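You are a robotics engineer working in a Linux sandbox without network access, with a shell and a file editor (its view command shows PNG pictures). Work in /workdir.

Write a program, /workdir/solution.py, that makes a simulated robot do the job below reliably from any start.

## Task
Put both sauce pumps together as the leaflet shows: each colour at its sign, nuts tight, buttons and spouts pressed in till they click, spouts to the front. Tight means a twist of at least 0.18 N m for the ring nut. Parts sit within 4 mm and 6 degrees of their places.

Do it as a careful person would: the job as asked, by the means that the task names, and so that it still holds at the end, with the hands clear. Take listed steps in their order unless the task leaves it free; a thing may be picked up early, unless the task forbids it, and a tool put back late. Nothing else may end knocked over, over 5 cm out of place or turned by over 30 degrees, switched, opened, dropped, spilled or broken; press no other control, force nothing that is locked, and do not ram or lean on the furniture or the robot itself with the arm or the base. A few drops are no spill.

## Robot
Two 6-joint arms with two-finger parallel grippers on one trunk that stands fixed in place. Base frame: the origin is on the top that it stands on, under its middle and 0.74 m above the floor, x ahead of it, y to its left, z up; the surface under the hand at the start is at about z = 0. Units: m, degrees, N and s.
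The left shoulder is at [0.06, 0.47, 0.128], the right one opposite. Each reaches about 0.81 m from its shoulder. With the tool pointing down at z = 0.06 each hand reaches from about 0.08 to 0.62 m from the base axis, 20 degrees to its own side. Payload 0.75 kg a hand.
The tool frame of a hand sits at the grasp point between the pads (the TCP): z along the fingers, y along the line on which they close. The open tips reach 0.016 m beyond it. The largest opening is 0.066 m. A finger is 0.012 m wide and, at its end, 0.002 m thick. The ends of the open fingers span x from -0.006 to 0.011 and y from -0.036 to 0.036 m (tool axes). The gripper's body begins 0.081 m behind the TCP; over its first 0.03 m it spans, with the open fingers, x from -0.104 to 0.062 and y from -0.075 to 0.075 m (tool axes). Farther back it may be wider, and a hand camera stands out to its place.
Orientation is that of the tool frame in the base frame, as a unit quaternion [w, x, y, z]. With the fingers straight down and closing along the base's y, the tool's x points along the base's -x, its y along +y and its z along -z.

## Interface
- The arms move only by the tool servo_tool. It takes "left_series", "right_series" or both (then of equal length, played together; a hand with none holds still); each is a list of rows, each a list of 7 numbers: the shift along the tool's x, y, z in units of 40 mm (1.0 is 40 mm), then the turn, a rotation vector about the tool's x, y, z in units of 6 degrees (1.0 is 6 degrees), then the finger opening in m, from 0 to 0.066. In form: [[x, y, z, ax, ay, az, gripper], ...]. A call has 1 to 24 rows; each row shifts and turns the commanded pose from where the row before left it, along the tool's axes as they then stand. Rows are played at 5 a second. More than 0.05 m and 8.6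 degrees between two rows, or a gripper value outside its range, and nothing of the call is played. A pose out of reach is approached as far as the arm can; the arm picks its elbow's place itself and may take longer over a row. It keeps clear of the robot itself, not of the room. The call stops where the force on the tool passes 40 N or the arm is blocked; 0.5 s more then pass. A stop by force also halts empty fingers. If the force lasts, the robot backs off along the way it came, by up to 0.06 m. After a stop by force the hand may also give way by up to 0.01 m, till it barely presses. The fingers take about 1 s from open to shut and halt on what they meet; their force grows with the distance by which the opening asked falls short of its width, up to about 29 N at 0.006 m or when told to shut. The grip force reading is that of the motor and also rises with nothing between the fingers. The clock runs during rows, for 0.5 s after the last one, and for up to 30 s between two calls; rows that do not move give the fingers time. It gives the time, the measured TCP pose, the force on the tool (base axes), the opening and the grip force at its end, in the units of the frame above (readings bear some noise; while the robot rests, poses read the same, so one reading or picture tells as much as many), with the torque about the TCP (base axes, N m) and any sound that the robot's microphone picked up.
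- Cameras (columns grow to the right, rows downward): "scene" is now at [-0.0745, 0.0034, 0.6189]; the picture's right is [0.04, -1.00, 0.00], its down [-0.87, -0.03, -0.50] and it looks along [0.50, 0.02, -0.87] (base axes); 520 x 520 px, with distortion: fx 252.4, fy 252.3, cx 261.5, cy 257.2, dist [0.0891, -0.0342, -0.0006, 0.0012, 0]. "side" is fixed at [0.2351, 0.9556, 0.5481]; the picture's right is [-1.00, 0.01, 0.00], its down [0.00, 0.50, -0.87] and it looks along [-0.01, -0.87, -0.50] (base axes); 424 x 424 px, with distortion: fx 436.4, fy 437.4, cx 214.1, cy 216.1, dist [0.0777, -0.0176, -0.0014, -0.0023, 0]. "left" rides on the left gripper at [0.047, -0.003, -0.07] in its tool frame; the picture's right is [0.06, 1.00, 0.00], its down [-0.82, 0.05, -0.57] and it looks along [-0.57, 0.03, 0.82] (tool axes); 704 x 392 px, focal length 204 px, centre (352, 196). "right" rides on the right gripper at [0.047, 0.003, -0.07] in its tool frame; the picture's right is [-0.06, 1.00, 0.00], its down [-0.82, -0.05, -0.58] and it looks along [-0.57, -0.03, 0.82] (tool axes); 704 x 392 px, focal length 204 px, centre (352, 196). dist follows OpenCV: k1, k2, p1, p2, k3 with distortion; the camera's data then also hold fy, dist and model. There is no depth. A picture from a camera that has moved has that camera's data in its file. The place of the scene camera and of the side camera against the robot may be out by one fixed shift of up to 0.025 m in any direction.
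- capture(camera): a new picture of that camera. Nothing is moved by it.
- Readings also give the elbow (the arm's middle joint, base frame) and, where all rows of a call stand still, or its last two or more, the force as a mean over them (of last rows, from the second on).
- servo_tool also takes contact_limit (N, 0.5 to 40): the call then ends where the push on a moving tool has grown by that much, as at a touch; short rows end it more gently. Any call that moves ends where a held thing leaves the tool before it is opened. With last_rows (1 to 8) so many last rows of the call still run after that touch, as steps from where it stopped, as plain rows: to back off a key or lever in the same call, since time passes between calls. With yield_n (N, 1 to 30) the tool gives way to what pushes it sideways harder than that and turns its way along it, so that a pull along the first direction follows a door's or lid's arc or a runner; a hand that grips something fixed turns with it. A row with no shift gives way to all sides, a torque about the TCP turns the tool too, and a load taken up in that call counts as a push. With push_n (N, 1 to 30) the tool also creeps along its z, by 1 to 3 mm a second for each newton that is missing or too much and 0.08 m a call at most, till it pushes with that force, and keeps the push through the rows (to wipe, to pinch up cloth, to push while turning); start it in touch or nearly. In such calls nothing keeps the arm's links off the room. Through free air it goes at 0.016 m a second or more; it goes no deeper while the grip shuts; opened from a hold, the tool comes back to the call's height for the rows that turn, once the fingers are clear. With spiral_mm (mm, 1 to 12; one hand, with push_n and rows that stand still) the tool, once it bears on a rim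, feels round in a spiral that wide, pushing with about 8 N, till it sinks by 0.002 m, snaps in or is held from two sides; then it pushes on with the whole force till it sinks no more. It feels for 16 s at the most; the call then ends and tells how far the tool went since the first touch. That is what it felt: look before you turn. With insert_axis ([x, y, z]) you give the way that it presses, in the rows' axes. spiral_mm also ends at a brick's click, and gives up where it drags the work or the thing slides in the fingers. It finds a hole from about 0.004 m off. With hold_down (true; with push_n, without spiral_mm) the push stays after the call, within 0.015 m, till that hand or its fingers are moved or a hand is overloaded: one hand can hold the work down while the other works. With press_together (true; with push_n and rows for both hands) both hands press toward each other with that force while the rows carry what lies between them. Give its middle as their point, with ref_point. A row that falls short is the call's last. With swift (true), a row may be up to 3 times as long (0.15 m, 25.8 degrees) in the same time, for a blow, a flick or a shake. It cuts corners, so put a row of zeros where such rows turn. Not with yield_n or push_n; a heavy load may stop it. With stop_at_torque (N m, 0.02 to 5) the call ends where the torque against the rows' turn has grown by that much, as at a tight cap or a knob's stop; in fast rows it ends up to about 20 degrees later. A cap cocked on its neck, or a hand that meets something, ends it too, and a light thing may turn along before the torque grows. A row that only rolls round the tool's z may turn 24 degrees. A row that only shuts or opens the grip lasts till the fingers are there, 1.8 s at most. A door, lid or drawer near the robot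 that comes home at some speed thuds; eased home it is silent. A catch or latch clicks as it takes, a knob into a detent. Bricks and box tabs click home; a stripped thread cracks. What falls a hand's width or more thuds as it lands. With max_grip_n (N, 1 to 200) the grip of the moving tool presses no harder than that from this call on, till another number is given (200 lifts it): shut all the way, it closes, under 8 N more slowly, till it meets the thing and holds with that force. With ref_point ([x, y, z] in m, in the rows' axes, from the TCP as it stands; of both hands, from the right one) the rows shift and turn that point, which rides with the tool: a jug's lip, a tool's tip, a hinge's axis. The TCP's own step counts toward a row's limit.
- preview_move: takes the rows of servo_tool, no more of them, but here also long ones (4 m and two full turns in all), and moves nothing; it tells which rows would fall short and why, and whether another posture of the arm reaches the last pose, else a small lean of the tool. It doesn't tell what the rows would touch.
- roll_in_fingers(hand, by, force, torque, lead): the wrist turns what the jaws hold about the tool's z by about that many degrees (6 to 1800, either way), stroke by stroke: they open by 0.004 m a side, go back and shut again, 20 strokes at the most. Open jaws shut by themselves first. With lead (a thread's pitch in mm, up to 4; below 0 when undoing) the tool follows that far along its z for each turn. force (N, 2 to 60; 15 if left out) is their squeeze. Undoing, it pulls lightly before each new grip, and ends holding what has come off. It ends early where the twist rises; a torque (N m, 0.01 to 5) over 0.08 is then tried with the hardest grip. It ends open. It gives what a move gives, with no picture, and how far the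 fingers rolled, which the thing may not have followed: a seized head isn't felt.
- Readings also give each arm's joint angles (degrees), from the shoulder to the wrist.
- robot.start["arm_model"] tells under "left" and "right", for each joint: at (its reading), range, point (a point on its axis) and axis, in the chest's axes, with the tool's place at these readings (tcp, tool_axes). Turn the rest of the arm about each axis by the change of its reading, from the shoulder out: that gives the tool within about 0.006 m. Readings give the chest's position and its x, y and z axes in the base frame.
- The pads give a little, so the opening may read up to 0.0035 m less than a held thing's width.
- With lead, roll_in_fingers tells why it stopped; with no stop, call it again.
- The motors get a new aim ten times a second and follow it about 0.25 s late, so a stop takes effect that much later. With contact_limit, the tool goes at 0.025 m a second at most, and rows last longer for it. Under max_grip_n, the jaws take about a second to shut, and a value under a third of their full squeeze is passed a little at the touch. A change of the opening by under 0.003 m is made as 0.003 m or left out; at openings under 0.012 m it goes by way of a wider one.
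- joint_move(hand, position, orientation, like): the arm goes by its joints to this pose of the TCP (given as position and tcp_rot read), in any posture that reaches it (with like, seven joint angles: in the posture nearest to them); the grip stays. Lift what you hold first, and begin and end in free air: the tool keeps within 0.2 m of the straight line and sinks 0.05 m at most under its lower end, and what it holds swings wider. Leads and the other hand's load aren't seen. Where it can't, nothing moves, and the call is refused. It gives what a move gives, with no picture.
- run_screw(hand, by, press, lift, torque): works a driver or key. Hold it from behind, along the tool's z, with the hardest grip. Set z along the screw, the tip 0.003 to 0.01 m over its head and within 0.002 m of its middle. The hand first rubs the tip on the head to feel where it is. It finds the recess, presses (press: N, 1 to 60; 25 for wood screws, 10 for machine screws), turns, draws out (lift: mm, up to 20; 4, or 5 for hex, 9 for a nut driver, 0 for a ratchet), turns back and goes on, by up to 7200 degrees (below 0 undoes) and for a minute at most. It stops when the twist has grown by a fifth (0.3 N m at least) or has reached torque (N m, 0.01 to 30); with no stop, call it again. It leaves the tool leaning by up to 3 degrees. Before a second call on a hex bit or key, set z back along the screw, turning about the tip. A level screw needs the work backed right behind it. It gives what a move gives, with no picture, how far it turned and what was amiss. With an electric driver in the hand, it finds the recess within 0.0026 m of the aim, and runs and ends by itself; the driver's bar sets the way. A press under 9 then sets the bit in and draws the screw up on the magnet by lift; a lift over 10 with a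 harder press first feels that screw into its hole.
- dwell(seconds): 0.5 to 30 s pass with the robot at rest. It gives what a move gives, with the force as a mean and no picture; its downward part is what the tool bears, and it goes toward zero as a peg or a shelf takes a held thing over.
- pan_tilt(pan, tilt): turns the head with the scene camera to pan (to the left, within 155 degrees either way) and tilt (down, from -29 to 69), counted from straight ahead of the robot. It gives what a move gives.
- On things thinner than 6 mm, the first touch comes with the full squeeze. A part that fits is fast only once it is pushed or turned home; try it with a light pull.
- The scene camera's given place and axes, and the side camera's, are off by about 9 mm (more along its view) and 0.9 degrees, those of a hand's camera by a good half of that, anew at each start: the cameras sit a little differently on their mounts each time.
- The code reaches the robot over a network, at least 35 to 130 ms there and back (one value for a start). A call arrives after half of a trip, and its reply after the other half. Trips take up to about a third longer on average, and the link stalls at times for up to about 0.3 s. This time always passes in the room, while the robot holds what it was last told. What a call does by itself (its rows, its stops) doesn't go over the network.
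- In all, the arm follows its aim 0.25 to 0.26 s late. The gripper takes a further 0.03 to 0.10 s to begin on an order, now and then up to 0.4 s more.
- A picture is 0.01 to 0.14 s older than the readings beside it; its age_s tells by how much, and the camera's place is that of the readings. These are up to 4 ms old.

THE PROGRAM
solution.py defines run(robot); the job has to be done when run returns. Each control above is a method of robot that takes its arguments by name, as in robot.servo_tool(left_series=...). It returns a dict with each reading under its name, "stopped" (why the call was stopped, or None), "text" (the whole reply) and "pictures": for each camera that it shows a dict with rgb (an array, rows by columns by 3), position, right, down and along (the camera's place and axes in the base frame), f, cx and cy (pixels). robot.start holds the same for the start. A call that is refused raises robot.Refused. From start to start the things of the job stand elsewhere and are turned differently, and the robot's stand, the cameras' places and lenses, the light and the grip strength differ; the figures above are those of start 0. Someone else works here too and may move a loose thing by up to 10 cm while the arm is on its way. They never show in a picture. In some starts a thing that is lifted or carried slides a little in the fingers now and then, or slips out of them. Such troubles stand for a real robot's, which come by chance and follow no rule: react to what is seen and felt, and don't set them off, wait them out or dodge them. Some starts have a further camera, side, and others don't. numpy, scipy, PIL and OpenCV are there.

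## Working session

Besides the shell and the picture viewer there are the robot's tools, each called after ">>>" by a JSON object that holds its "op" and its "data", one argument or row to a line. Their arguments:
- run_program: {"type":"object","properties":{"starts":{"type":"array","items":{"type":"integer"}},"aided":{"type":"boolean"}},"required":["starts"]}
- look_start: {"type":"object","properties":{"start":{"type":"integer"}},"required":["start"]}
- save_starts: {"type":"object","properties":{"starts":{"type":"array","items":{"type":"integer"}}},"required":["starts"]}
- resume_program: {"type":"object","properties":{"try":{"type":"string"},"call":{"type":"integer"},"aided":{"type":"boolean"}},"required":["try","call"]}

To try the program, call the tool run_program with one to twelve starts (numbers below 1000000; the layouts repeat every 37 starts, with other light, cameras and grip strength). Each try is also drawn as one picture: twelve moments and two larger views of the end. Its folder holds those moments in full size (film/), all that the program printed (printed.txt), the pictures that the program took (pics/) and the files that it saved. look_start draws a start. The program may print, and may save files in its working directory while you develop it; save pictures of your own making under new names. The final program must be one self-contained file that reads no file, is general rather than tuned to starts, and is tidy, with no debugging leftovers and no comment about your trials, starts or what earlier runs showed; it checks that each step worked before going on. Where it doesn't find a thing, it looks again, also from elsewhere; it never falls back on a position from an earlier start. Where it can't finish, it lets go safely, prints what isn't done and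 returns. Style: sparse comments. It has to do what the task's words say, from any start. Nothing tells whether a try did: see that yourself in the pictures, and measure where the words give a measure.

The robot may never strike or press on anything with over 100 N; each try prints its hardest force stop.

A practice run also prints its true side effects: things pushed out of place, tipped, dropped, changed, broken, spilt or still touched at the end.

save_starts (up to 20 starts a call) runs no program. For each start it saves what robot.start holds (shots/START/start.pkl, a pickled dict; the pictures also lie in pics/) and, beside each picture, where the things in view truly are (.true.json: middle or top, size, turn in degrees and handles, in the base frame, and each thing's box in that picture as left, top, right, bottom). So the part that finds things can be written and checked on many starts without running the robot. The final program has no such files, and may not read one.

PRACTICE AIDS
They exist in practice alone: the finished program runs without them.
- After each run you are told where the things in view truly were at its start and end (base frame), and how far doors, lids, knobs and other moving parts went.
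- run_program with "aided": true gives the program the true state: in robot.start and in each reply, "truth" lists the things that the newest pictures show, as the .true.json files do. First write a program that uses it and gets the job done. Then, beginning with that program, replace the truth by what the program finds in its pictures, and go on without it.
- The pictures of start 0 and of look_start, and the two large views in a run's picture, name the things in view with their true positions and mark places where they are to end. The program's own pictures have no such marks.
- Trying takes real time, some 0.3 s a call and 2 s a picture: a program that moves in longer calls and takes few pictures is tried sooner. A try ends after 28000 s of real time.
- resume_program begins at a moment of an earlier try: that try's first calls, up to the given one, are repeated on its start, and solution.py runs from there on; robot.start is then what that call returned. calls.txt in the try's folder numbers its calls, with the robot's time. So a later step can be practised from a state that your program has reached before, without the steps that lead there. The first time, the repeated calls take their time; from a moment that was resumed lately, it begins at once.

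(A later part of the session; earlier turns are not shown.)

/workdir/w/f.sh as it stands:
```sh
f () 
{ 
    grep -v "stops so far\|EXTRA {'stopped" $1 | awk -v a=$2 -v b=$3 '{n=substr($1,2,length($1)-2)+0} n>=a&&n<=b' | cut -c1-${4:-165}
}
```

>>> {"op": "run_program", "data": {
  "starts": [104,38,42,47,48,69,73],
  "aided": true
}}

```text
start 104: the program ran to its end; ended at 1620 s after 848 calls; force stops 0; side effects: none; picture: runs/041_start104/film.png
truly, at the start (base frame, m): sauce stand middle [0.215, -0.036, 0.071], turned -169.0 degrees; pump barrel middle [0.415, 0.32, 0.054], turned 2.0 degrees; valve ball middle [0.462, 0.055, 0.008], turned -25.0 degrees; pump spring middle [0.305, 0.209, 0.033], turned 176.0 degrees; red plunger middle [0.519, -0.151, 0.01], turned -30.0 degrees; pump barrel middle [0.359, -0.213, 0.054], turned 132.0 degrees; valve ball middle [0.211, -0.191, 0.008], turned -79.0 degrees; pump spring middle [0.385, -0.444, 0.025], turned 112.0 degrees; yellow plunger middle [0.359, 0.294, 0.04], turned -137.0 degrees; ring nut middle [0.283, 0.357, 0.022], turned -87.0 degrees; red pump button middle [0.287, 0.28, 0.022], turned -87.0 degrees; spout middle [0.386, 0.199, 0.044], turned -87.0 degrees; ring nut middle [0.274, -0.224, 0.022], turned -104.0 degrees; yellow pump button middle [0.285, -0.312, 0.022], turned -90.0 degrees; spout middle [0.379, -0.398, 0.043], turned -90.0 degrees; grey parts tray middle [0.342, 0.285, 0.015], turned -87.0 degrees
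truly, at the end (base frame, m): sauce stand middle [0.215, -0.036, 0.071], turned -169.0 degrees; pump barrel middle [0.16, -0.062, 0.107], turned -58.0 degrees; valve ball middle [0.16, -0.062, 0.073], turned -121.0 degrees; pump spring middle [0.161, -0.062, 0.096], turned 120.0 degrees; red plunger middle [0.472, -0.097, 0.01], turned -34.0 degrees; pump barrel middle [0.277, -0.039, 0.107], turned 171.0 degrees; pump spring middle [0.277, -0.04, 0.096], turned -100.0 degrees; yellow plunger middle [0.359, 0.294, 0.04], turned -137.0 degrees; ring nut middle [0.283, 0.357, 0.022], turned -87.0 degrees; red pump button middle [0.287, 0.28, 0.022], turned -87.0 degrees; spout middle [0.386, 0.199, 0.044], turned -87.0 degrees; ring nut middle [0.274, -0.224, 0.022], turned -104.0 degrees; yellow pump button middle [0.285, -0.312, 0.022], turned -90.0 degrees; spout middle [0.379, -0.398, 0.044], turned -90.0 degrees; purple parts tray middle [0.34, -0.31, 0.015], turned -90.0 degrees; grey parts tray middle [0.342, 0.285, 0.015], turned -87.0 degrees
Trying again: forced
Trying again: there is no way to bring the red plunger
Trying again: there is no way to bring the red plunger
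Trying again: the fingers have missed the red plunger
Trying again: the fingers have missed the red plunger
Trying again: the fingers have missed the red plunger
Trying again: the fingers have missed the red plunger
Trying again: the fingers have missed the red plunger
UNDONE [('plunger', 'red')]

start 38: the program ran to its end; ended at 1564 s after 834 calls; force stops 0; side effects: none; picture: runs/041_start38/film.png
truly, at the start (base frame, m): sauce stand middle [0.269, 0.026, 0.071], turned 174.0 degrees; pump barrel middle [0.307, 0.275, 0.054], turned 110.0 degrees; valve ball middle [0.325, 0.179, 0.008], turned 96.0 degrees; pump spring middle [0.157, 0.197, 0.025], turned 106.0 degrees; red plunger middle [0.317, -0.254, 0.04], turned -88.0 degrees; pump barrel middle [0.347, -0.167, 0.054], turned -88.0 degrees; valve ball middle [0.226, -0.347, 0.016], turned -164.0 degrees; pump spring middle [0.37, -0.231, 0.033], turned -88.0 degrees; yellow plunger middle [0.354, 0.335, 0.04], turned -35.0 degrees; ring nut middle [0.235, 0.385, 0.022], turned -90.0 degrees; red pump button middle [0.235, 0.308, 0.022], turned -90.0 degrees; spout middle [0.329, 0.222, 0.044], turned -90.0 degrees; ring nut middle [0.204, -0.178, 0.022], turned -142.0 degrees; yellow pump button middle [0.225, -0.261, 0.022], turned -88.0 degrees; spout middle [0.322, -0.344, 0.044], turned -88.0 degrees; purple parts tray middle [0.28, -0.257, 0.015], turned -88.0 degrees
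truly, at the end (base frame, m): sauce stand middle [0.269, 0.026, 0.071], turned 174.0 degrees; pump barrel middle [0.207, 0.017, 0.107], turned 112.0 degrees; valve ball middle [0.327, 0.005, 0.073], turned -64.0 degrees; pump spring middle [0.328, 0.006, 0.096], turned 82.0 degrees; red plunger middle [0.327, 0.005, 0.153], turned -71.0 degrees; pump barrel middle [0.327, 0.005, 0.107], turned -70.0 degrees; valve ball middle [0.207, 0.017, 0.073], turned -147.0 degrees; pump spring middle [0.208, 0.017, 0.096], turned -34.0 degrees; ring nut middle [0.327, 0.005, 0.143], turned 15.0 degrees; red pump button middle [0.327, 0.005, 0.188], turned 174.0 degrees; spout middle [0.217, 0.109, 0.162], turned 174.0 degrees; ring nut middle [0.207, 0.017, 0.143], turned -148.0 degrees; yellow pump button middle [0.207, 0.017, 0.188], turned -140.0 degrees; spout middle [0.335, 0.097, 0.162], turned 175.0 degrees; grey parts tray middle [0.29, 0.31, 0.015], turned -90.0 degrees; purple parts tray middle [0.28, -0.257, 0.015], turned -88.0 degrees
Trying again: forced
Trying again: forced
UNDONE []

start 42: the program ran to its end; ended at 1765 s after 867 calls; force stops 0; side effects: none; picture: runs/041_start42/film.png
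truly, at the start (base frame, m): sauce stand middle [0.277, -0.006, 0.071], turned -172.0 degrees; pump barrel middle [0.359, 0.232, 0.054], turned -80.0 degrees; valve ball middle [0.325, 0.096, 0.008], turned -3.0 degrees; pump spring middle [0.438, 0.289, 0.033], turned -76.0 degrees; red plunger middle [0.299, -0.391, 0.04], turned 101.0 degrees; pump barrel middle [0.389, -0.211, 0.054], turned 166.0 degrees; valve ball middle [0.246, -0.286, 0.016], turned 137.0 degrees; pump spring middle [0.206, -0.338, 0.025], turned -30.0 degrees; yellow plunger middle [0.214, 0.147, 0.032], turned -6.0 degrees; ring nut middle [0.27, 0.322, 0.022], turned -78.0 degrees; red pump button middle [0.305, 0.196, 0.022], turned 4.0 degrees; spout middle [0.397, 0.182, 0.044], turned -78.0 degrees; ring nut middle [0.31, -0.229, 0.022], turned 9.0 degrees; yellow pump button middle [0.301, -0.305, 0.022], turned -84.0 degrees; spout middle [0.404, -0.381, 0.044], turned -84.0 degrees; grey parts tray middle [0.34, 0.26, 0.015], turned -78.0 degrees
truly, at the end (base frame, m): sauce stand middle [0.277, -0.006, 0.071], turned -172.0 degrees; pump barrel middle [0.338, -0.012, 0.107], turned -94.0 degrees; valve ball middle [0.338, -0.012, 0.073], turned -107.0 degrees; pump spring middle [0.22, -0.029, 0.096], turned -125.0 degrees; red plunger middle [0.338, -0.012, 0.153], turned 63.0 degrees; pump barrel middle [0.22, -0.029, 0.107], turned -162.0 degrees; yellow plunger middle [0.22, -0.029, 0.153], turned -21.0 degrees; ring nut middle [0.22, -0.029, 0.143], turned -66.0 degrees; red pump button middle [0.338, -0.012, 0.188], turned -3.0 degrees; spout middle [0.325, 0.079, 0.162], turned -171.0 degrees; ring nut middle [0.339, -0.012, 0.143], turned 67.0 degrees; yellow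 pump button middle [0.22, -0.029, 0.188], turned -62.0 degrees; spout middle [0.207, 0.062, 0.162], turned -172.0 degrees; purple parts tray middle [0.36, -0.298, 0.015], turned -85.0 degrees; grey parts tray middle [0.34, 0.26, 0.015], turned -78.0 degrees; sauce pump leaflet middle [0.596, 0.392, 0.133], turned -90.0 degrees
Trying again: forced
Trying again: forced
UNDONE []

start 47: the program ran to its end; ended at 2063 s after 1018 calls; force stops 0; side effects: none; picture: runs/041_start47/film.png
truly, at the start (base frame, m): sauce stand middle [0.24, 0.017, 0.071], turned 34.0 degrees; pump barrel middle [0.44, 0.404, 0.054], turned -156.0 degrees; valve ball middle [0.334, 0.196, 0.008], turned -148.0 degrees; pump spring middle [0.243, 0.332, 0.033], turned 44.0 degrees; red plunger middle [0.326, -0.316, 0.04], turned -79.0 degrees; pump barrel middle [0.351, -0.234, 0.054], turned -75.0 degrees; valve ball middle [0.407, -0.364, 0.016], turned -23.0 degrees; pump spring middle [0.407, -0.268, 0.033], turned -101.0 degrees; yellow plunger middle [0.347, 0.346, 0.04], turned -17.0 degrees; ring nut middle [0.296, 0.405, 0.022], turned -94.0 degrees; red pump button middle [0.294, 0.265, 0.022], turned -34.0 degrees; spout middle [0.377, 0.236, 0.044], turned -94.0 degrees; ring nut middle [0.294, -0.196, 0.022], turned -101.0 degrees; yellow pump button middle [0.279, -0.272, 0.022], turned -101.0 degrees; spout middle [0.355, -0.374, 0.044], turned -101.0 degrees; grey parts tray middle [0.345, 0.327, 0.015], turned -94.0 degrees
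truly, at the end (base frame, m): sauce stand middle [0.24, 0.017, 0.071], turned 34.0 degrees; pump barrel middle [0.28, 0.063, 0.107], turned 163.0 degrees; valve ball middle [0.28, 0.063, 0.073], turned 53.0 degrees; pump spring middle [0.28, 0.064, 0.096], turned -76.0 degrees; red plunger middle [0.181, -0.004, 0.153], turned -79.0 degrees; pump barrel middle [0.181, -0.004, 0.107], turned 12.0 degrees; pump spring middle [0.181, -0.005, 0.096], turned -65.0 degrees; yellow plunger middle [0.281, 0.063, 0.153], turned -55.0 degrees; ring nut middle [0.281, 0.063, 0.143], turned -85.0 degrees; red pump button middle [0.181, -0.004, 0.188], turned -64.0 degrees; spout middle [0.333, -0.012, 0.162], turned 36.0 degrees; ring nut middle [0.182, -0.004, 0.143], turned -97.0 degrees; yellow pump button middle [0.281, 0.063, 0.188], turned -41.0 degrees; spout middle [0.234, -0.08, 0.162], turned 34.0 degrees; grey parts tray middle [0.345, 0.327, 0.015], turned -94.0 degrees; purple parts tray middle [0.333, -0.28, 0.015], turned -101.0 degrees
Trying again: forced
Trying again: the nut is not where it was
Trying again: forced
Trying again: the spout is not where it was
Trying again: the spout has left the fingers
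UNDONE []

start 48: the program ran to its end; ended at 1463 s after 745 calls; force stops 0; side effects: none; picture: runs/041_start48/film.png
truly, at the start (base frame, m): sauce stand middle [0.257, 0.027, 0.071], turned 81.0 degrees; pump barrel middle [0.372, 0.387, 0.054], turned -5.0 degrees; valve ball middle [0.216, 0.356, 0.008], turned 11.0 degrees; pump spring middle [0.397, 0.317, 0.033], turned -71.0 degrees; red plunger middle [0.35, -0.291, 0.04], turned -114.0 degrees; pump barrel middle [0.406, -0.291, 0.054], turned 30.0 degrees; valve ball middle [0.351, -0.185, 0.016], turned 111.0 degrees; pump spring middle [0.475, -0.255, 0.025], turned -33.0 degrees; yellow plunger middle [0.365, 0.268, 0.04], turned 169.0 degrees; ring nut middle [0.299, 0.403, 0.022], turned -97.0 degrees; red pump button middle [0.289, 0.327, 0.022], turned -97.0 degrees; spout middle [0.373, 0.23, 0.044], turned -97.0 degrees; ring nut middle [0.285, -0.185, 0.022], turned -90.0 degrees; yellow pump button middle [0.267, -0.267, 0.022], turned -150.0 degrees; spout middle [0.379, -0.348, 0.044], turned -90.0 degrees; grey parts tray middle [0.344, 0.322, 0.015], turned -97.0 degrees
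truly, at the end (base frame, m): sauce stand middle [0.257, 0.027, 0.071], turned 81.0 degrees; pump barrel middle [0.251, 0.089, 0.107], turned -38.0 degrees; valve ball middle [0.251, 0.089, 0.073], turned 180.0 degrees; pump spring middle [0.252, 0.089, 0.096], turned -159.0 degrees; red plunger middle [0.35, -0.291, 0.04], turned -114.0 degrees; pump barrel middle [0.233, -0.03, 0.107], turned 51.0 degrees; valve ball middle [0.233, -0.03, 0.073], turned -175.0 degrees; pump spring middle [0.233, -0.03, 0.096], turned 29.0 degrees; yellow plunger middle [0.468, 0.018, 0.01], turned 42.0 degrees; ring nut middle [0.299, 0.403, 0.022], turned -97.0 degrees; red pump button middle [0.289, 0.327, 0.022], turned -97.0 degrees; spout middle [0.373, 0.23, 0.044], turned -97.0 degrees; ring nut middle [0.285, -0.185, 0.022], turned -90.0 degrees; yellow pump button middle [0.267, -0.267, 0.022], turned -150.0 degrees; spout middle [0.379, -0.348, 0.044], turned -90.0 degrees; grey parts tray middle [0.344, 0.322, 0.015], turned -97.0 degrees
Trying again: forced
Trying again: there is no way to bring the yellow plunger
Trying again: there is no way to bring the yellow plunger
Trying again: there is no way to bring the yellow plunger
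Trying again: there is no way to bring the yellow plunger
Trying again: there is no way to bring the yellow plunger
Trying again: there is no way to bring the yellow plunger
Trying again: there is no way to bring the yellow plunger
UNDONE [('plunger', 'red')]

start 69: the program ran to its end; ended at 1660 s after 813 calls; force stops 0; side effects: none; picture: runs/041_start69/film.png
truly, at the start (base frame, m): sauce stand middle [0.314, -0.03, 0.071], turned -99.0 degrees; pump barrel middle [0.413, 0.382, 0.054], turned -86.0 degrees; valve ball middle [0.438, 0.283, 0.016], turned 91.0 degrees; pump spring middle [0.365, 0.274, 0.033], turned 152.0 degrees; red plunger middle [0.384, -0.371, 0.04], turned 104.0 degrees; pump barrel middle [0.454, -0.324, 0.054], turned -143.0 degrees; valve ball middle [0.224, -0.396, 0.008], turned -132.0 degrees; pump spring middle [0.301, -0.426, 0.033], turned -75.0 degrees; yellow plunger middle [0.206, 0.273, 0.032], turned -128.0 degrees; ring nut middle [0.289, 0.359, 0.022], turned -86.0 degrees; red pump button middle [0.295, 0.282, 0.022], turned -86.0 degrees; spout middle [0.395, 0.204, 0.044], turned -86.0 degrees; ring nut middle [0.308, -0.249, 0.022], turned -92.0 degrees; yellow pump button middle [0.305, -0.326, 0.022], turned -92.0 degrees; spout middle [0.397, -0.415, 0.043], turned -92.0 degrees; purple parts tray middle [0.36, -0.326, 0.015], turned -92.0 degrees
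truly, at the end (base frame, m): sauce stand middle [0.314, -0.03, 0.071], turned -99.0 degrees; pump barrel middle [0.338, 0.028, 0.107], turned -128.0 degrees; valve ball middle [0.338, 0.028, 0.073], turned 71.0 degrees; pump spring middle [0.288, 0.117, 0.013], turned 75.0 degrees; red plunger middle [0.384, -0.371, 0.04], turned 104.0 degrees; pump barrel middle [0.319, -0.091, 0.107], turned -120.0 degrees; pump spring middle [0.301, -0.426, 0.033], turned -75.0 degrees; yellow plunger middle [0.206, 0.273, 0.032], turned -128.0 degrees; ring nut middle [0.289, 0.359, 0.022], turned -86.0 degrees; red pump button middle [0.295, 0.282, 0.022], turned -86.0 degrees; spout middle [0.395, 0.202, 0.044], turned -83.0 degrees; ring nut middle [0.308, -0.249, 0.022], turned -92.0 degrees; yellow pump button middle [0.305, -0.326, 0.022], turned -92.0 degrees; spout middle [0.397, -0.415, 0.044], turned -92.0 degrees; purple parts tray middle [0.36, -0.326, 0.015], turned -92.0 degrees; grey parts tray middle [0.349, 0.289, 0.015], turned -86.0 degrees
Trying again: forced
Trying again: there is no way to bring the spring
Trying again: there is no way to bring the spring
Trying again: the spring is not where it was
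Trying again: the fingers have missed the spring
Trying again: the spring is not where it was
Trying again: the spring is not where it was
Trying again: there is no way to bring the spring
UNDONE [('spring', 'red')]

start 73: the program ran to its end; ended at 2081 s after 1039 calls; force stops 0; side effects: none; picture: runs/041_start73/film.png
truly, at the start (base frame, m): sauce stand middle [0.21, -0.02, 0.071], turned 8.0 degrees; pump barrel middle [0.371, 0.347, 0.054], turned 11.0 degrees; valve ball middle [0.449, 0.343, 0.016], turned -59.0 degrees; pump spring middle [0.387, 0.205, 0.033], turned 103.0 degrees; red plunger middle [0.342, -0.274, 0.04], turned 116.0 degrees; pump barrel middle [0.472, -0.175, 0.046], turned -56.0 degrees; valve ball middle [0.402, -0.561, 0.008], turned -49.0 degrees; pump spring middle [0.406, -0.242, 0.033], turned 95.0 degrees; yellow plunger middle [0.412, 0.266, 0.04], turned -175.0 degrees; ring nut middle [0.282, 0.34, 0.022], turned 114.0 degrees; red pump button middle [0.295, 0.265, 0.022], turned -60.0 degrees; spout middle [0.397, 0.167, 0.044], turned -90.0 degrees; ring nut middle [0.285, -0.235, 0.022], turned -90.0 degrees; yellow pump button middle [0.285, -0.312, 0.022], turned -90.0 degrees; spout middle [0.379, -0.398, 0.044], turned -90.0 degrees; grey parts tray middle [0.357, 0.255, 0.015], turned -90.0 degrees
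truly, at the end (base frame, m): sauce stand middle [0.21, -0.02, 0.071], turned 7.0 degrees; pump barrel middle [0.268, 0.003, 0.107], turned -76.0 degrees; valve ball middle [0.268, 0.003, 0.073], turned -120.0 degrees; pump spring middle [0.268, 0.003, 0.096], turned 122.0 degrees; pump barrel middle [0.149, -0.012, 0.107], turned -11.0 degrees; yellow plunger middle [0.268, 0.003, 0.153], turned 147.0 degrees; ring nut middle [0.268, 0.003, 0.143], turned 112.0 degrees; red pump button middle [0.149, -0.012, 0.188], turned -127.0 degrees; spout middle [0.161, -0.104, 0.162], turned 7.0 degrees; ring nut middle [0.149, -0.013, 0.143], turned -101.0 degrees; yellow pump button middle [0.268, 0.003, 0.188], turned -62.0 degrees; spout middle [0.279, -0.089, 0.162], turned 7.0 degrees; purple parts tray middle [0.34, -0.31, 0.015], turned -90.0 degrees; grey parts tray middle [0.357, 0.255, 0.015], turned -90.0 degrees; sauce pump leaflet middle [0.604, 0.362, 0.133], turned -93.0 degrees
Trying again: forced
Trying again: the spring is not where it was
Trying again: forced
Trying again: the seat is out of reach
UNDONE []
```

```bash
cd /workdir; . w/f.sh; for s in 104 48 69; do echo "== $s"; grep -A400 "FORCED DROP" runs/041_start$s/dbg.txt | grep -E "STEP|take|TROUBLE|STOP|LOOKED|FORCED|SQUARED|DETOUR|miss|relocate|check" | sed -E 's/(but|nut|spo|bal|bar)[0-9]+ //g' | cut -c1-150 | head -48; done; grep -h "  check" runs/041*/dbg.txt | awk '{print $3,$NF}' | sort | awk '{a[$1]=a[$1]" "$2} END{for(k in a)print k,a[k]}'
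```

```text
== 104
[254] FORCED DROP red plunger [ 0.48 -0.17  0.08]
[256] TROUBLE forced 
[332] LOOKED 32 {} plu49(t99 [ 476. -126.   13.] ERR -1,-1,-2 t99/99) plu58 spo43
[332] DETOUR? inf inf
[332] STEP plunger red inf [inf, 0.3]
[332] TROUBLE there is no way to bring the red plunger 
[409] LOOKED 33 {} plu51(t99 [ 476. -125.   13.] ERR 0,-0,-2 t99/99) plu58 spo46
[409] DETOUR? inf inf
[409] STEP plunger red inf [inf, 0.3]
[409] TROUBLE there is no way to bring the red plunger 
[487] LOOKED 34 {} plu51(t98 [ 476. -125.   13.] ERR -1,-1,-1 t98/99) plu55 spo44
[487] DETOUR? inf inf
[487] STEP plunger red inf [inf, 0.3]
[487] take right red plunger tilt 20 [ 0.48 -0.13  0.01] lying
[489]   relocate plunger [-1.09  0.28 -0.02] score 0.39
[491]   check plunger [-0.98 -0.21  0.  ] score 0.40
[495]   miss [-0.16  0.27 -0.15] width 8.6 ERR 2,1,-1 t98/99
[498]   relocate plunger [ 1.87 -4.31 -0.02] score 0.40
[498] DETOUR? inf 10.3
[498] STEP plunger red 10.3 [0.3, inf]
[498] take right red plunger tilt 34 [ 0.45 -0.13  0.01] lying
[500]   relocate plunger [0.73 0.23 0.  ] score 0.32
[502]   check plunger [-0.38 -0.18  0.01] score 0.35
[507]   miss [0.32 0.45 1.44] width 18.5 ERR 0,-2,-1 t98/99
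[508] TROUBLE the fingers have missed the red plunger 
[584] LOOKED 33 {} plu59(t97 [ 456. -125.   13.] ERR -0,-1,-1 t97/99) plu52 spo42
[584] DETOUR? inf 10.5
[584] STEP plunger red 10.5 [inf, 0.3]
[584] take right red plunger tilt 35 [ 0.46 -0.12  0.01] lying
[586]   relocate plunger [-1.51 -0.63  0.  ] score 0.35
[588]   check plunger [0.53 1.4  0.02] score 0.37
[592]   miss [ 0.37 -0.42 -0.22] width 17.8 ERR -2,-1,-1 t97/99
[593] TROUBLE the fingers have missed the red plunger 
[664] LOOKED 31 {} plu60(t98 [ 457. -124.   12.] ERR 0,0,-2 t98/99) plu59 spo44
[664] DETOUR? inf 11.7
[664] STEP plunger red 11.7 [inf, 0.3]
[664] take right red plunger tilt 34 [ 0.46 -0.12  0.01] lying
[666]   relocate plunger [-2.36 -1.45  0.01] score 0.37
[668]   check plunger [-0.22  0.07  0.02] score 0.38
[670]   miss [0.41 0.3  0.11] width 18.5 ERR -2,-1,-2 t98/99
[671] TROUBLE the fingers have missed the red plunger 
[745] LOOKED 32 {} plu59(t99 [ 456. -124.   12.] ERR 0,-0,-3 t99/99) plu61 spo45
[745] DETOUR? inf 11.3
[745] STEP plunger red 11.3 [inf, 0.3]
[745] take right red plunger tilt 33 [ 0.46 -0.12  0.01] lying
[747]   relocate plunger [-1.73 -1.63  0.02] score 0.38
[749]   check plunger [-0.05  0.01  0.04] score 0.39
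[753]   miss [ 0.02 -0.15  0.12] width 19.1 ERR -1,-3,-3 t99/99
== 48
[219] FORCED DROP yellow plunger [0.34 0.13 0.24]
[221] TROUBLE forced 
[296] LOOKED 33 {} plu55 plu49(t98 [472. -13.  16.] ERR -1,2,1 t98/99) spo48
[296] DETOUR? inf inf
[296] STEP plunger yellow inf [0.1, inf]
[296] TROUBLE there is no way to bring the yellow plunger 
[372] LOOKED 33 {} plu58 plu51(t99 [472. -13.  16.] ERR -0,1,0 t99/99) spo47
[372] DETOUR? inf inf
[372] STEP plunger yellow inf [0.1, inf]
[372] TROUBLE there is no way to bring the yellow plunger 
[446] LOOKED 32 {} plu60 plu50(t99 [472. -13.  16.] ERR -0,2,0 t99/99) spo45
[446] DETOUR? inf inf
[446] STEP plunger yellow inf [0.1, inf]
[446] TROUBLE there is no way to bring the yellow plunger 
[517] LOOKED 31 {} plu55 plu54(t100 [472. -14.  16.] ERR -0,1,-0 t100/99) spo48
[517] DETOUR? inf inf
[517] STEP plunger yellow inf [0.1, inf]
[517] TROUBLE there is no way to bring the yellow plunger 
[592] LOOKED 33 {} plu54 plu49(t99 [472. -13.  16.] ERR -0,1,0 t99/99) spo49
[592] DETOUR? inf inf
[592] STEP plunger yellow inf [0.1, inf]
[592] TROUBLE there is no way to bring the yellow plunger 
[669] LOOKED 33 {} plu62 plu48(t99 [472. -13.  16.] ERR -0,1,0 t99/99) spo47
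[669] DETOUR? inf inf
[669] STEP plunger yellow inf [0.1, inf]
[669] TROUBLE there is no way to bring the yellow plunger 
[742] LOOKED 32 {} plu58 plu51(t100 [472. -13.  16.] ERR -0,1,0 t100/99) spo44
[742] DETOUR? inf inf
[742] STEP plunger yellow inf [0.1, inf]
[742] TROUBLE there is no way to bring the yellow plunger 
== 69
[174] FORCED DROP spring [0.34 0.13 0.2 ]
[176] TROUBLE forced 
[251] LOOKED 32 {} plu57 plu53 spr46 spr29(t89 [321. 109.  13.] ERR -1,-2,-1 t89/90)
[251] DETOUR? inf inf
[251] STEP spring red inf [1.2, 0.5, inf, inf]
[251] TROUBLE there is no way to bring the spring 
[324] LOOKED 32 {} plu61 plu55 spr48 spr28(t90 [321. 109.  13.] ERR -1,-1,-1 t90/90)
[324] DETOUR? inf inf
[324] STEP spring red inf [1.2, 0.5, inf, inf]
[324] TROUBLE there is no way to bring the spring 
[431] LOOKED 32 {} plu57 plu55 spr48 spr32
[431] STEP spring red 1.1 [2.5, 0.5, 1.1, 2.2]
[431] take left spring tilt 15 [0.38 0.02 0.13] 
[434]   relocate spring [6.19 4.65 0.01] score 0.02
[434] TROUBLE the spring is not where it was 
[530] LOOKED 32 {} plu59 plu60 spr47 spr31
[530] STEP spring red 1.3 [2.5, 0.5, 1.3, 2.3]
[530] take left spring tilt 16 [0.38 0.03 0.12] 
[534]   relocate spring [6.13 1.34 0.01] score 0.04
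[536]   check spring [ 1.79 -3.38  0.  ] score -0.02
[540]   miss [ 1.01  0.08 -0.17] width 0.0 ERR 77,-91,136 t0/90
[541] TROUBLE the fingers have missed the spring 
[631] LOOKED 32 {} plu62 plu57 spr46 spr17(t90 [310. 115.  23.] ERR 7,23,9 t90/90)
[631] DETOUR? 7.0 2.8
[631] STEP spring red 7.0 [1.2, 0.5, 7.0, 7.0]
[631] FORCED SQUARE 2.4648736505240043
[631] take left spring tilt 14 [0.31 0.11 0.02] lying
[634]   relocate spring [-20.89   4.69  -0.02] score 0.17
[634] TROUBLE the spring is not where it was 
[720] LOOKED 34 {} plu60 plu56 spr47 spr19(t89 [394. 189.  18.] ERR 121,72,5 t89/90)
[720] DETOUR? 16.5 12.1
[720] STEP spring red 16.5 [1.2, 0.5, 16.5, 16.6]
[720] take left spring tilt 53 [0.44 0.19 0.02] lying
[722]   relocate spring [21.25 15.97  0.01] score 0.28
[722] TROUBLE the spring is not where it was 
[807] LOOKED 33 {} plu60 plu56 spr48 spr20(t90 [560.  27.  11.] ERR 257,-65,-2 t90/90)
[807] DETOUR? inf inf
[807] STEP spring red inf [1.2, 0.5, inf, inf]
[807] TROUBLE there is no way to bring the spring 
barrel  0.51 0.53 0.56 0.56 0.56 0.56 0.57 0.57 0.57 0.57 0.58 0.60 0.60 0.61 0.61 0.61
nut  -0.01 0.39 0.40 0.44 0.45 0.46 0.47 0.49 0.51
ball  0.35 0.36 0.37 0.37 0.37 0.37 0.37 0.38 0.38 0.38 0.40 0.41 0.41 0.43
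spout  0.34 0.35 0.37 0.41 0.42 0.44 0.45 0.46 0.46 0.46 0.47 0.48 0.49 0.50 0.51 0.52 0.53 0.54
plunger  0.35 0.37 0.38 0.39 0.39 0.40 0.41 0.43 0.46 0.49 0.51 0.53 0.54 0.54 0.55 0.56 0.56 0.57
spring  -0.02 0.40 0.42 0.43 0.48 0.53 0.54 0.55 0.56 0.56 0.59 0.65 0.66 0.66 0.70 0.71 0.74 0.81 0.82
button  0.51 0.53 0.55 0.55 0.56 0.56 0.57 0.57
```

```bash
cd /workdir; . w/f.sh; for s in 47 73 38 42; do echo "== $s"; grep -A400 "FORCED DROP spout" runs/041_start$s/dbg.txt | grep -vE "hone|press|stand moved|  check" | sed -E 's/(but|nut|bal|bar)[0-9]+ //g' | cut -c1-150 | awk '/seated/{n++} n<1'| head -42; done
```

```text
== 47
[692] FORCED DROP spout [ 0.31 -0.12  0.14]
[693]   EXTRA {'heard': 'thud'}
[694] TROUBLE forced 
[771] LOOKED 32 {} spo47 spo36(t71 [ 327. -115.   -0.] ERR 4,1,-3 t71/79)
[771] DETOUR? inf 12.6
[771] STEP spout red 12.6 [1.3, 1.1, inf, inf]
[771] FORCED SQUARE 3.5533226364371364
[771] take right spout tilt 11 [ 0.33 -0.11 -0.  ] lying
[773]   relocate spout [-3.25 -0.62  0.02] score 0.23
[773] TROUBLE the spout is not where it was 
[848] LOOKED 32 {} spo45 spo47(t79 [ 328. -103.    7.] ERR 1,4,-0 t79/79)
[848] DETOUR? inf 3.9
[848] STEP spout red 3.9 [1.4, 1.2, inf, inf]
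[848] take right spout tilt 36 [ 0.33 -0.1   0.01] lying
[850]   relocate spout [-0.43  0.04  0.02] score 0.34
[856]   miss [-0.39  0.04 -1.  ] width 9.6 ERR 1,3,-0 t79/79
[859]   in hand [-0.03  0.04 -0.03] [-0.02  0.02  0.02] score 0.26 width 9.6 ERR 1,3,-1 t79/79
[862]   in hand [-0.02  0.19  0.01] [-0.07 -0.11  0.02] score 0.26 width 9.6 ERR 1,1,-2 t2/2
[866]   in hand [ 0.01  0.2  -0.01] [-0.08 -0.11  0.07] score 0.32 width 9.6 ERR 2,1,-1 t0/0
[868]   in hand [ 0.22  0.16 -0.18] [-0.02  0.07  0.05] score 0.32 width 9.6 ERR 1,0,-2 t2/2
[868]   sunk [ 0.33 -0.12 -8.28] [ 0.9  0.6 -1.5]
[872]   relocate spout [-0.31  1.55 -0.22] score 0.47
[872] STEP spout red 2.8 [inf, 1.2, 2.8, inf]
[872] take right spout tilt 17 [ 0.22 -0.05  0.13] 
[874]   relocate spout [ 0.15  1.74 -0.04] score 0.44
[880]   miss [0.09 0.18 0.44] width 9.7 ERR 1,3,-1 t4/4
[883]   in hand [ 0.06 -0.02 -0.03] [-0.37  0.18 -1.09] score 0.38 width 9.6 ERR 3,1,-1 t5/4
[887]   in hand [ 0.13  0.1  -0.05] [-0.54  0.26 -0.59] score 0.37 width 9.6 ERR -0,3,-1 t11/11
[891]   in hand [ 0.17  0.13 -0.07] [-0.7   0.38 -1.07] score 0.36 width 9.6 ERR 1,1,-1 t0/1
[893]   in hand [ 0.49  0.15 -0.2 ] [-0.05  0.73 -0.37] score 0.24 width 9.6 ERR 2,1,-1 t2/2
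[893]   sunk [ -0.92   1.08 -10.12] [2.7 9.6 1.7]
[894]   EXTRA {'heard': 'snap'}
== 73
[731] FORCED DROP spout [ 0.41 -0.25  0.09]
[733] TROUBLE forced 
[818] SEEK spout [ 0.37 -0.23  0.01] 3 ['spout']
[818] LOOKED 33 {} spo46 spo42(t89 [ 407. -255.   18.] ERR 3,0,-1 t89/90)
[818] STEP spout yellow 4.3 [1.0, 1.5, 7.6, 4.3]
[818] FORCED SQUARE 1.850729093242581
[818] take right spout tilt 1 [ 0.41 -0.26  0.02] lying
[822]   relocate spout [-0.48  1.58 -0.03] score 0.46
[828]   miss [-0.26  0.21  1.22] width 9.6 ERR -13,19,-1 t89/90
[831]   relocate spout [-1.12  1.89  0.04] score 0.36
[831] SQUARED ERR 2,1,-6 t89/96
[831] DETOUR? inf 4.1
[831] STEP spout yellow 4.1 [1.0, 1.5, inf, inf]
[831] take right spout tilt 34 [ 0.39 -0.27  0.02] lying
[834]   relocate spout [-0.05 -0.38  0.09] score 0.40
[840]   miss [ 0.68 -0.2  -0.47] width 9.6 ERR 4,1,-3 t89/96
[843]   in hand [-0.09 -0.14 -0.18] [ 0.09 -0.35  0.12] score 0.33 width 9.6 ERR 2,2,-0 t90/95
[846]   in hand [ 0.05 -0.26  0.02] [ 0.29  0.19 -0.05] score 0.34 width 9.6 ERR -1,-2,1 t18/13
[854]   in hand [ 0.02 -0.23  0.03] [0.09 0.06 0.12] score 0.33 width 9.6 ERR -0,-1,0 t0/6
[857]   in hand MOVED [-2.43 -0.06 -2.91] [-4.81 -7.15  2.51] score 0.39 width 9.6 ERR -0,-2,1 t7/10
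[857]   sunk [-0.65 -1.25 -6.93] [-7.5 -5.9  3.6]
[861]   relocate spout [-2.45  1.85 -0.01] score 0.28
[861] STEP spout red 2.8 [inf, 1.5, 2.8, 2.8]
[861] take right spout tilt 17 [ 0.16 -0.07  0.13] 
[863]   relocate spout [0.6  2.33 0.01] score 0.35
[867]   miss [ 0.29  0.09 -1.46] width 9.7 ERR -3,3,-4 t4/5
[870]   in hand [-0.16  0.56  0.06] [ 0.13 -0.18  1.22] score 0.31 width 9.6 ERR 1,-0,-3 t4/4
[874]   in hand [-0.2   0.42  0.08] [ 1.16 -0.25  3.43] score 0.28 width 9.6 ERR 1,-4,-4 t10/10
[878]   in hand [-0.1   0.47  0.04] [ 1.28 -0.2   3.84] score 0.24 width 9.6 ERR 0,-3,-3 t0/0
[881]   in hand MOVED [ 16.5   -0.02 -12.34] [-0.04 30.02 -0.16] score 0.31 width 9.6 ERR 1,4,-20 t29/0
[881]   sunk [-4.26 20.34  1.74] [-0.1 -1.2  7.3]
[881]   BLOCKED
[883]   in hand [ 16.45   0.4  -12.28] [-0.06 29.91  0.1 ] score 0.27 width 9.6 ERR 1,4,-20 t30/0
[884] TROUBLE the seat is out of reach 
[888]   in hand MOVED [-0.25  0.11  0.13] [ 1.31 -0.33  3.29] score 0.28 width 9.6 ERR -2,3,-2 t29/29
[890]   in hand [ 0.22  0.7  -0.09] [0.49 0.2  1.32] score 0.32 width 9.6 ERR 1,2,-4 t9/9
[897]   in hand [ 0.19  0.76 -0.08] [0.94 0.16 2.  ] score 0.29 width 9.6 ERR 1,2,-3 t0/0
[899]   in hand [ 0.13  0.65 -0.05] [0.2  0.08 0.31] score 0.22 width 9.6 ERR -0,3,-3 t0/1
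[899]   sunk [ 0.93  0.89 -5.49] [-2.7 -6.  -5.2]
[902]   relocate spout [-0.27 -2.34  0.03] score 0.45
[978] LOOKED 33 {} spo45 spo34(t15 [280. -52. 134.] ERR -0,-1,0 t15/16)
[978] STEP spout yellow 4.8 [1.8, inf, 3.5, 4.8]
== 38
[659] FORCED DROP spout [ 0.36 -0.35  0.05]
[661] TROUBLE forced 
[740] LOOKED 33 {} spo51 spo51(t94 [ 382. -340.   20.] ERR -3,-3,2 t94/95)
[740] DETOUR? 9.4 5.6
[740] STEP spout red 9.4 [1.0, 1.1, 9.4, 12.0]
[740] take right spout tilt 50 [ 0.38 -0.34  0.02] lying
[742]   relocate spout [-1.16 -0.71 -0.03] score 0.38
[749]   miss [ 0.07  0.16 -0.37] width 9.6 ERR -5,-3,2 t94/95
[752]   in hand [-0.01 -0.1  -0.02] [ 0.38 -0.03  0.43] score 0.38 width 9.6 ERR -6,-3,2 t93/94
[755]   in hand [ 0.09 -0.16  0.05] [ 0.12 -0.12  0.  ] score 0.30 width 9.6 ERR -4,-1,-2 t11/13
[764]   in hand [-0.07 -0.16 -0.05] [ 0.07 -0.52  0.19] score 0.27 width 9.6 ERR 1,-0,-2 t0/1
[777]   in hand [-0.09 -0.19 -0.08] [ 0.16 -0.54  0.16] score 0.28 width 9.6 ERR 0,-0,-1 t1/2
[784]   in hand [-0.26 -0.22 -0.23] [ 0.16 -0.81  0.22] score 0.27 width 9.6 ERR -0,1,-1 t1/3
[786]   in hand [-0.19 -0.19 -0.17] [ 0.34 -0.78  0.01] score 0.29 width 9.6 ERR 0,0,-2 t1/3
[786]   sunk [-0.24  0.45 -8.09] [2.1 4.7 0.8]
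[792]   EXTRA {'heard': 'snap'}
== 42
[666] FORCED DROP spout [ 0.33 -0.04  0.27]
[667]   EXTRA {'heard': 'thud, thud, thud'}
[668] TROUBLE forced 
[748] SEEK spout [ 0.47 -0.2  -0.  ] 3 ['spout']
[757] SEEK spout [0.16 0.27 0.01] 3 ['spout']
[765] SEEK spout [0.43 0.37 0.01] 3 ['spout']
[773] SEEK None [0.15 0.17 0.02] 3 ['spout']
[773] LOOKED 31 {} spo45 spo40(t96 [154. 298.  13.] ERR 0,4,-6 t96/96)
[773] DETOUR? inf 4.1
[773] STEP spout yellow 4.1 [2.2, 3.3, inf, inf]
[773] take left spout tilt 39 [0.15 0.3  0.01] lying
[775]   relocate spout [1.4  0.71 0.05] score 0.40
[782]   miss [-0.07 -0.1   1.02] width 9.4 ERR 1,3,-6 t96/96
[785]   in hand [ 0.01 -0.16  0.04] [ 0.32 -0.05 -0.4 ] score 0.28 width 9.4 ERR 0,2,-6 t96/97
[788]   in hand [-0.06  0.41  0.09] [-0.09 -0.15  0.  ] score 0.28 width 9.4 ERR -1,-6,1 t3/3
[792]   in hand [-0.02  0.25  0.03] [-0.03 -0.07 -0.05] score 0.26 width 9.4 ERR -1,-7,0 t0/1
[795]   in hand [-0.    0.37 -0.  ] [-0.02  0.11 -0.  ] score 0.24 width 9.7 ERR -1,-8,-0 t2/8
[795]   sunk [-0.16 -0.45 -9.08] [1.2 4.3 5.7]
[799]   relocate spout [ 0.43  0.3  -0.04] score 0.46
[799] STEP spout yellow 3.7 [2.2, inf, 3.8, 3.7]
[799] take right spout tilt 17 [0.21 0.03 0.13] 
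[803]   relocate spout [ 0.1 -1.1  0. ] score 0.48
[809]   miss [ 0.52 -0.88  0.9 ] width 9.7 ERR 1,-2,0 t5/5
[812]   in hand [ 0.09 -0.1  -0.04] [ 0.09  0.28 -0.07] score 0.40 width 9.4 ERR 0,-0,-0 t5/5
[814]   in hand [-0.16 -0.17  0.06] [-0.09 -0.34 -0.24] score 0.38 width 9.4 ERR 1,-1,1 t8/9
[819]   in hand [-0.19 -0.14  0.07] [ 1.13 -0.16  2.74] score 0.38 width 9.4 ERR 3,1,-0 t0/1
[821]   in hand [ 0.5  -0.08 -0.18] [1.01 0.7  2.43] score 0.31 width 9.4 ERR 2,-0,0 t3/3
[821]   sunk [  0.24  -0.63 -10.36] [-0.5  1.8  0. ]
[825]   EXTRA {'heard': 'snap'}
```

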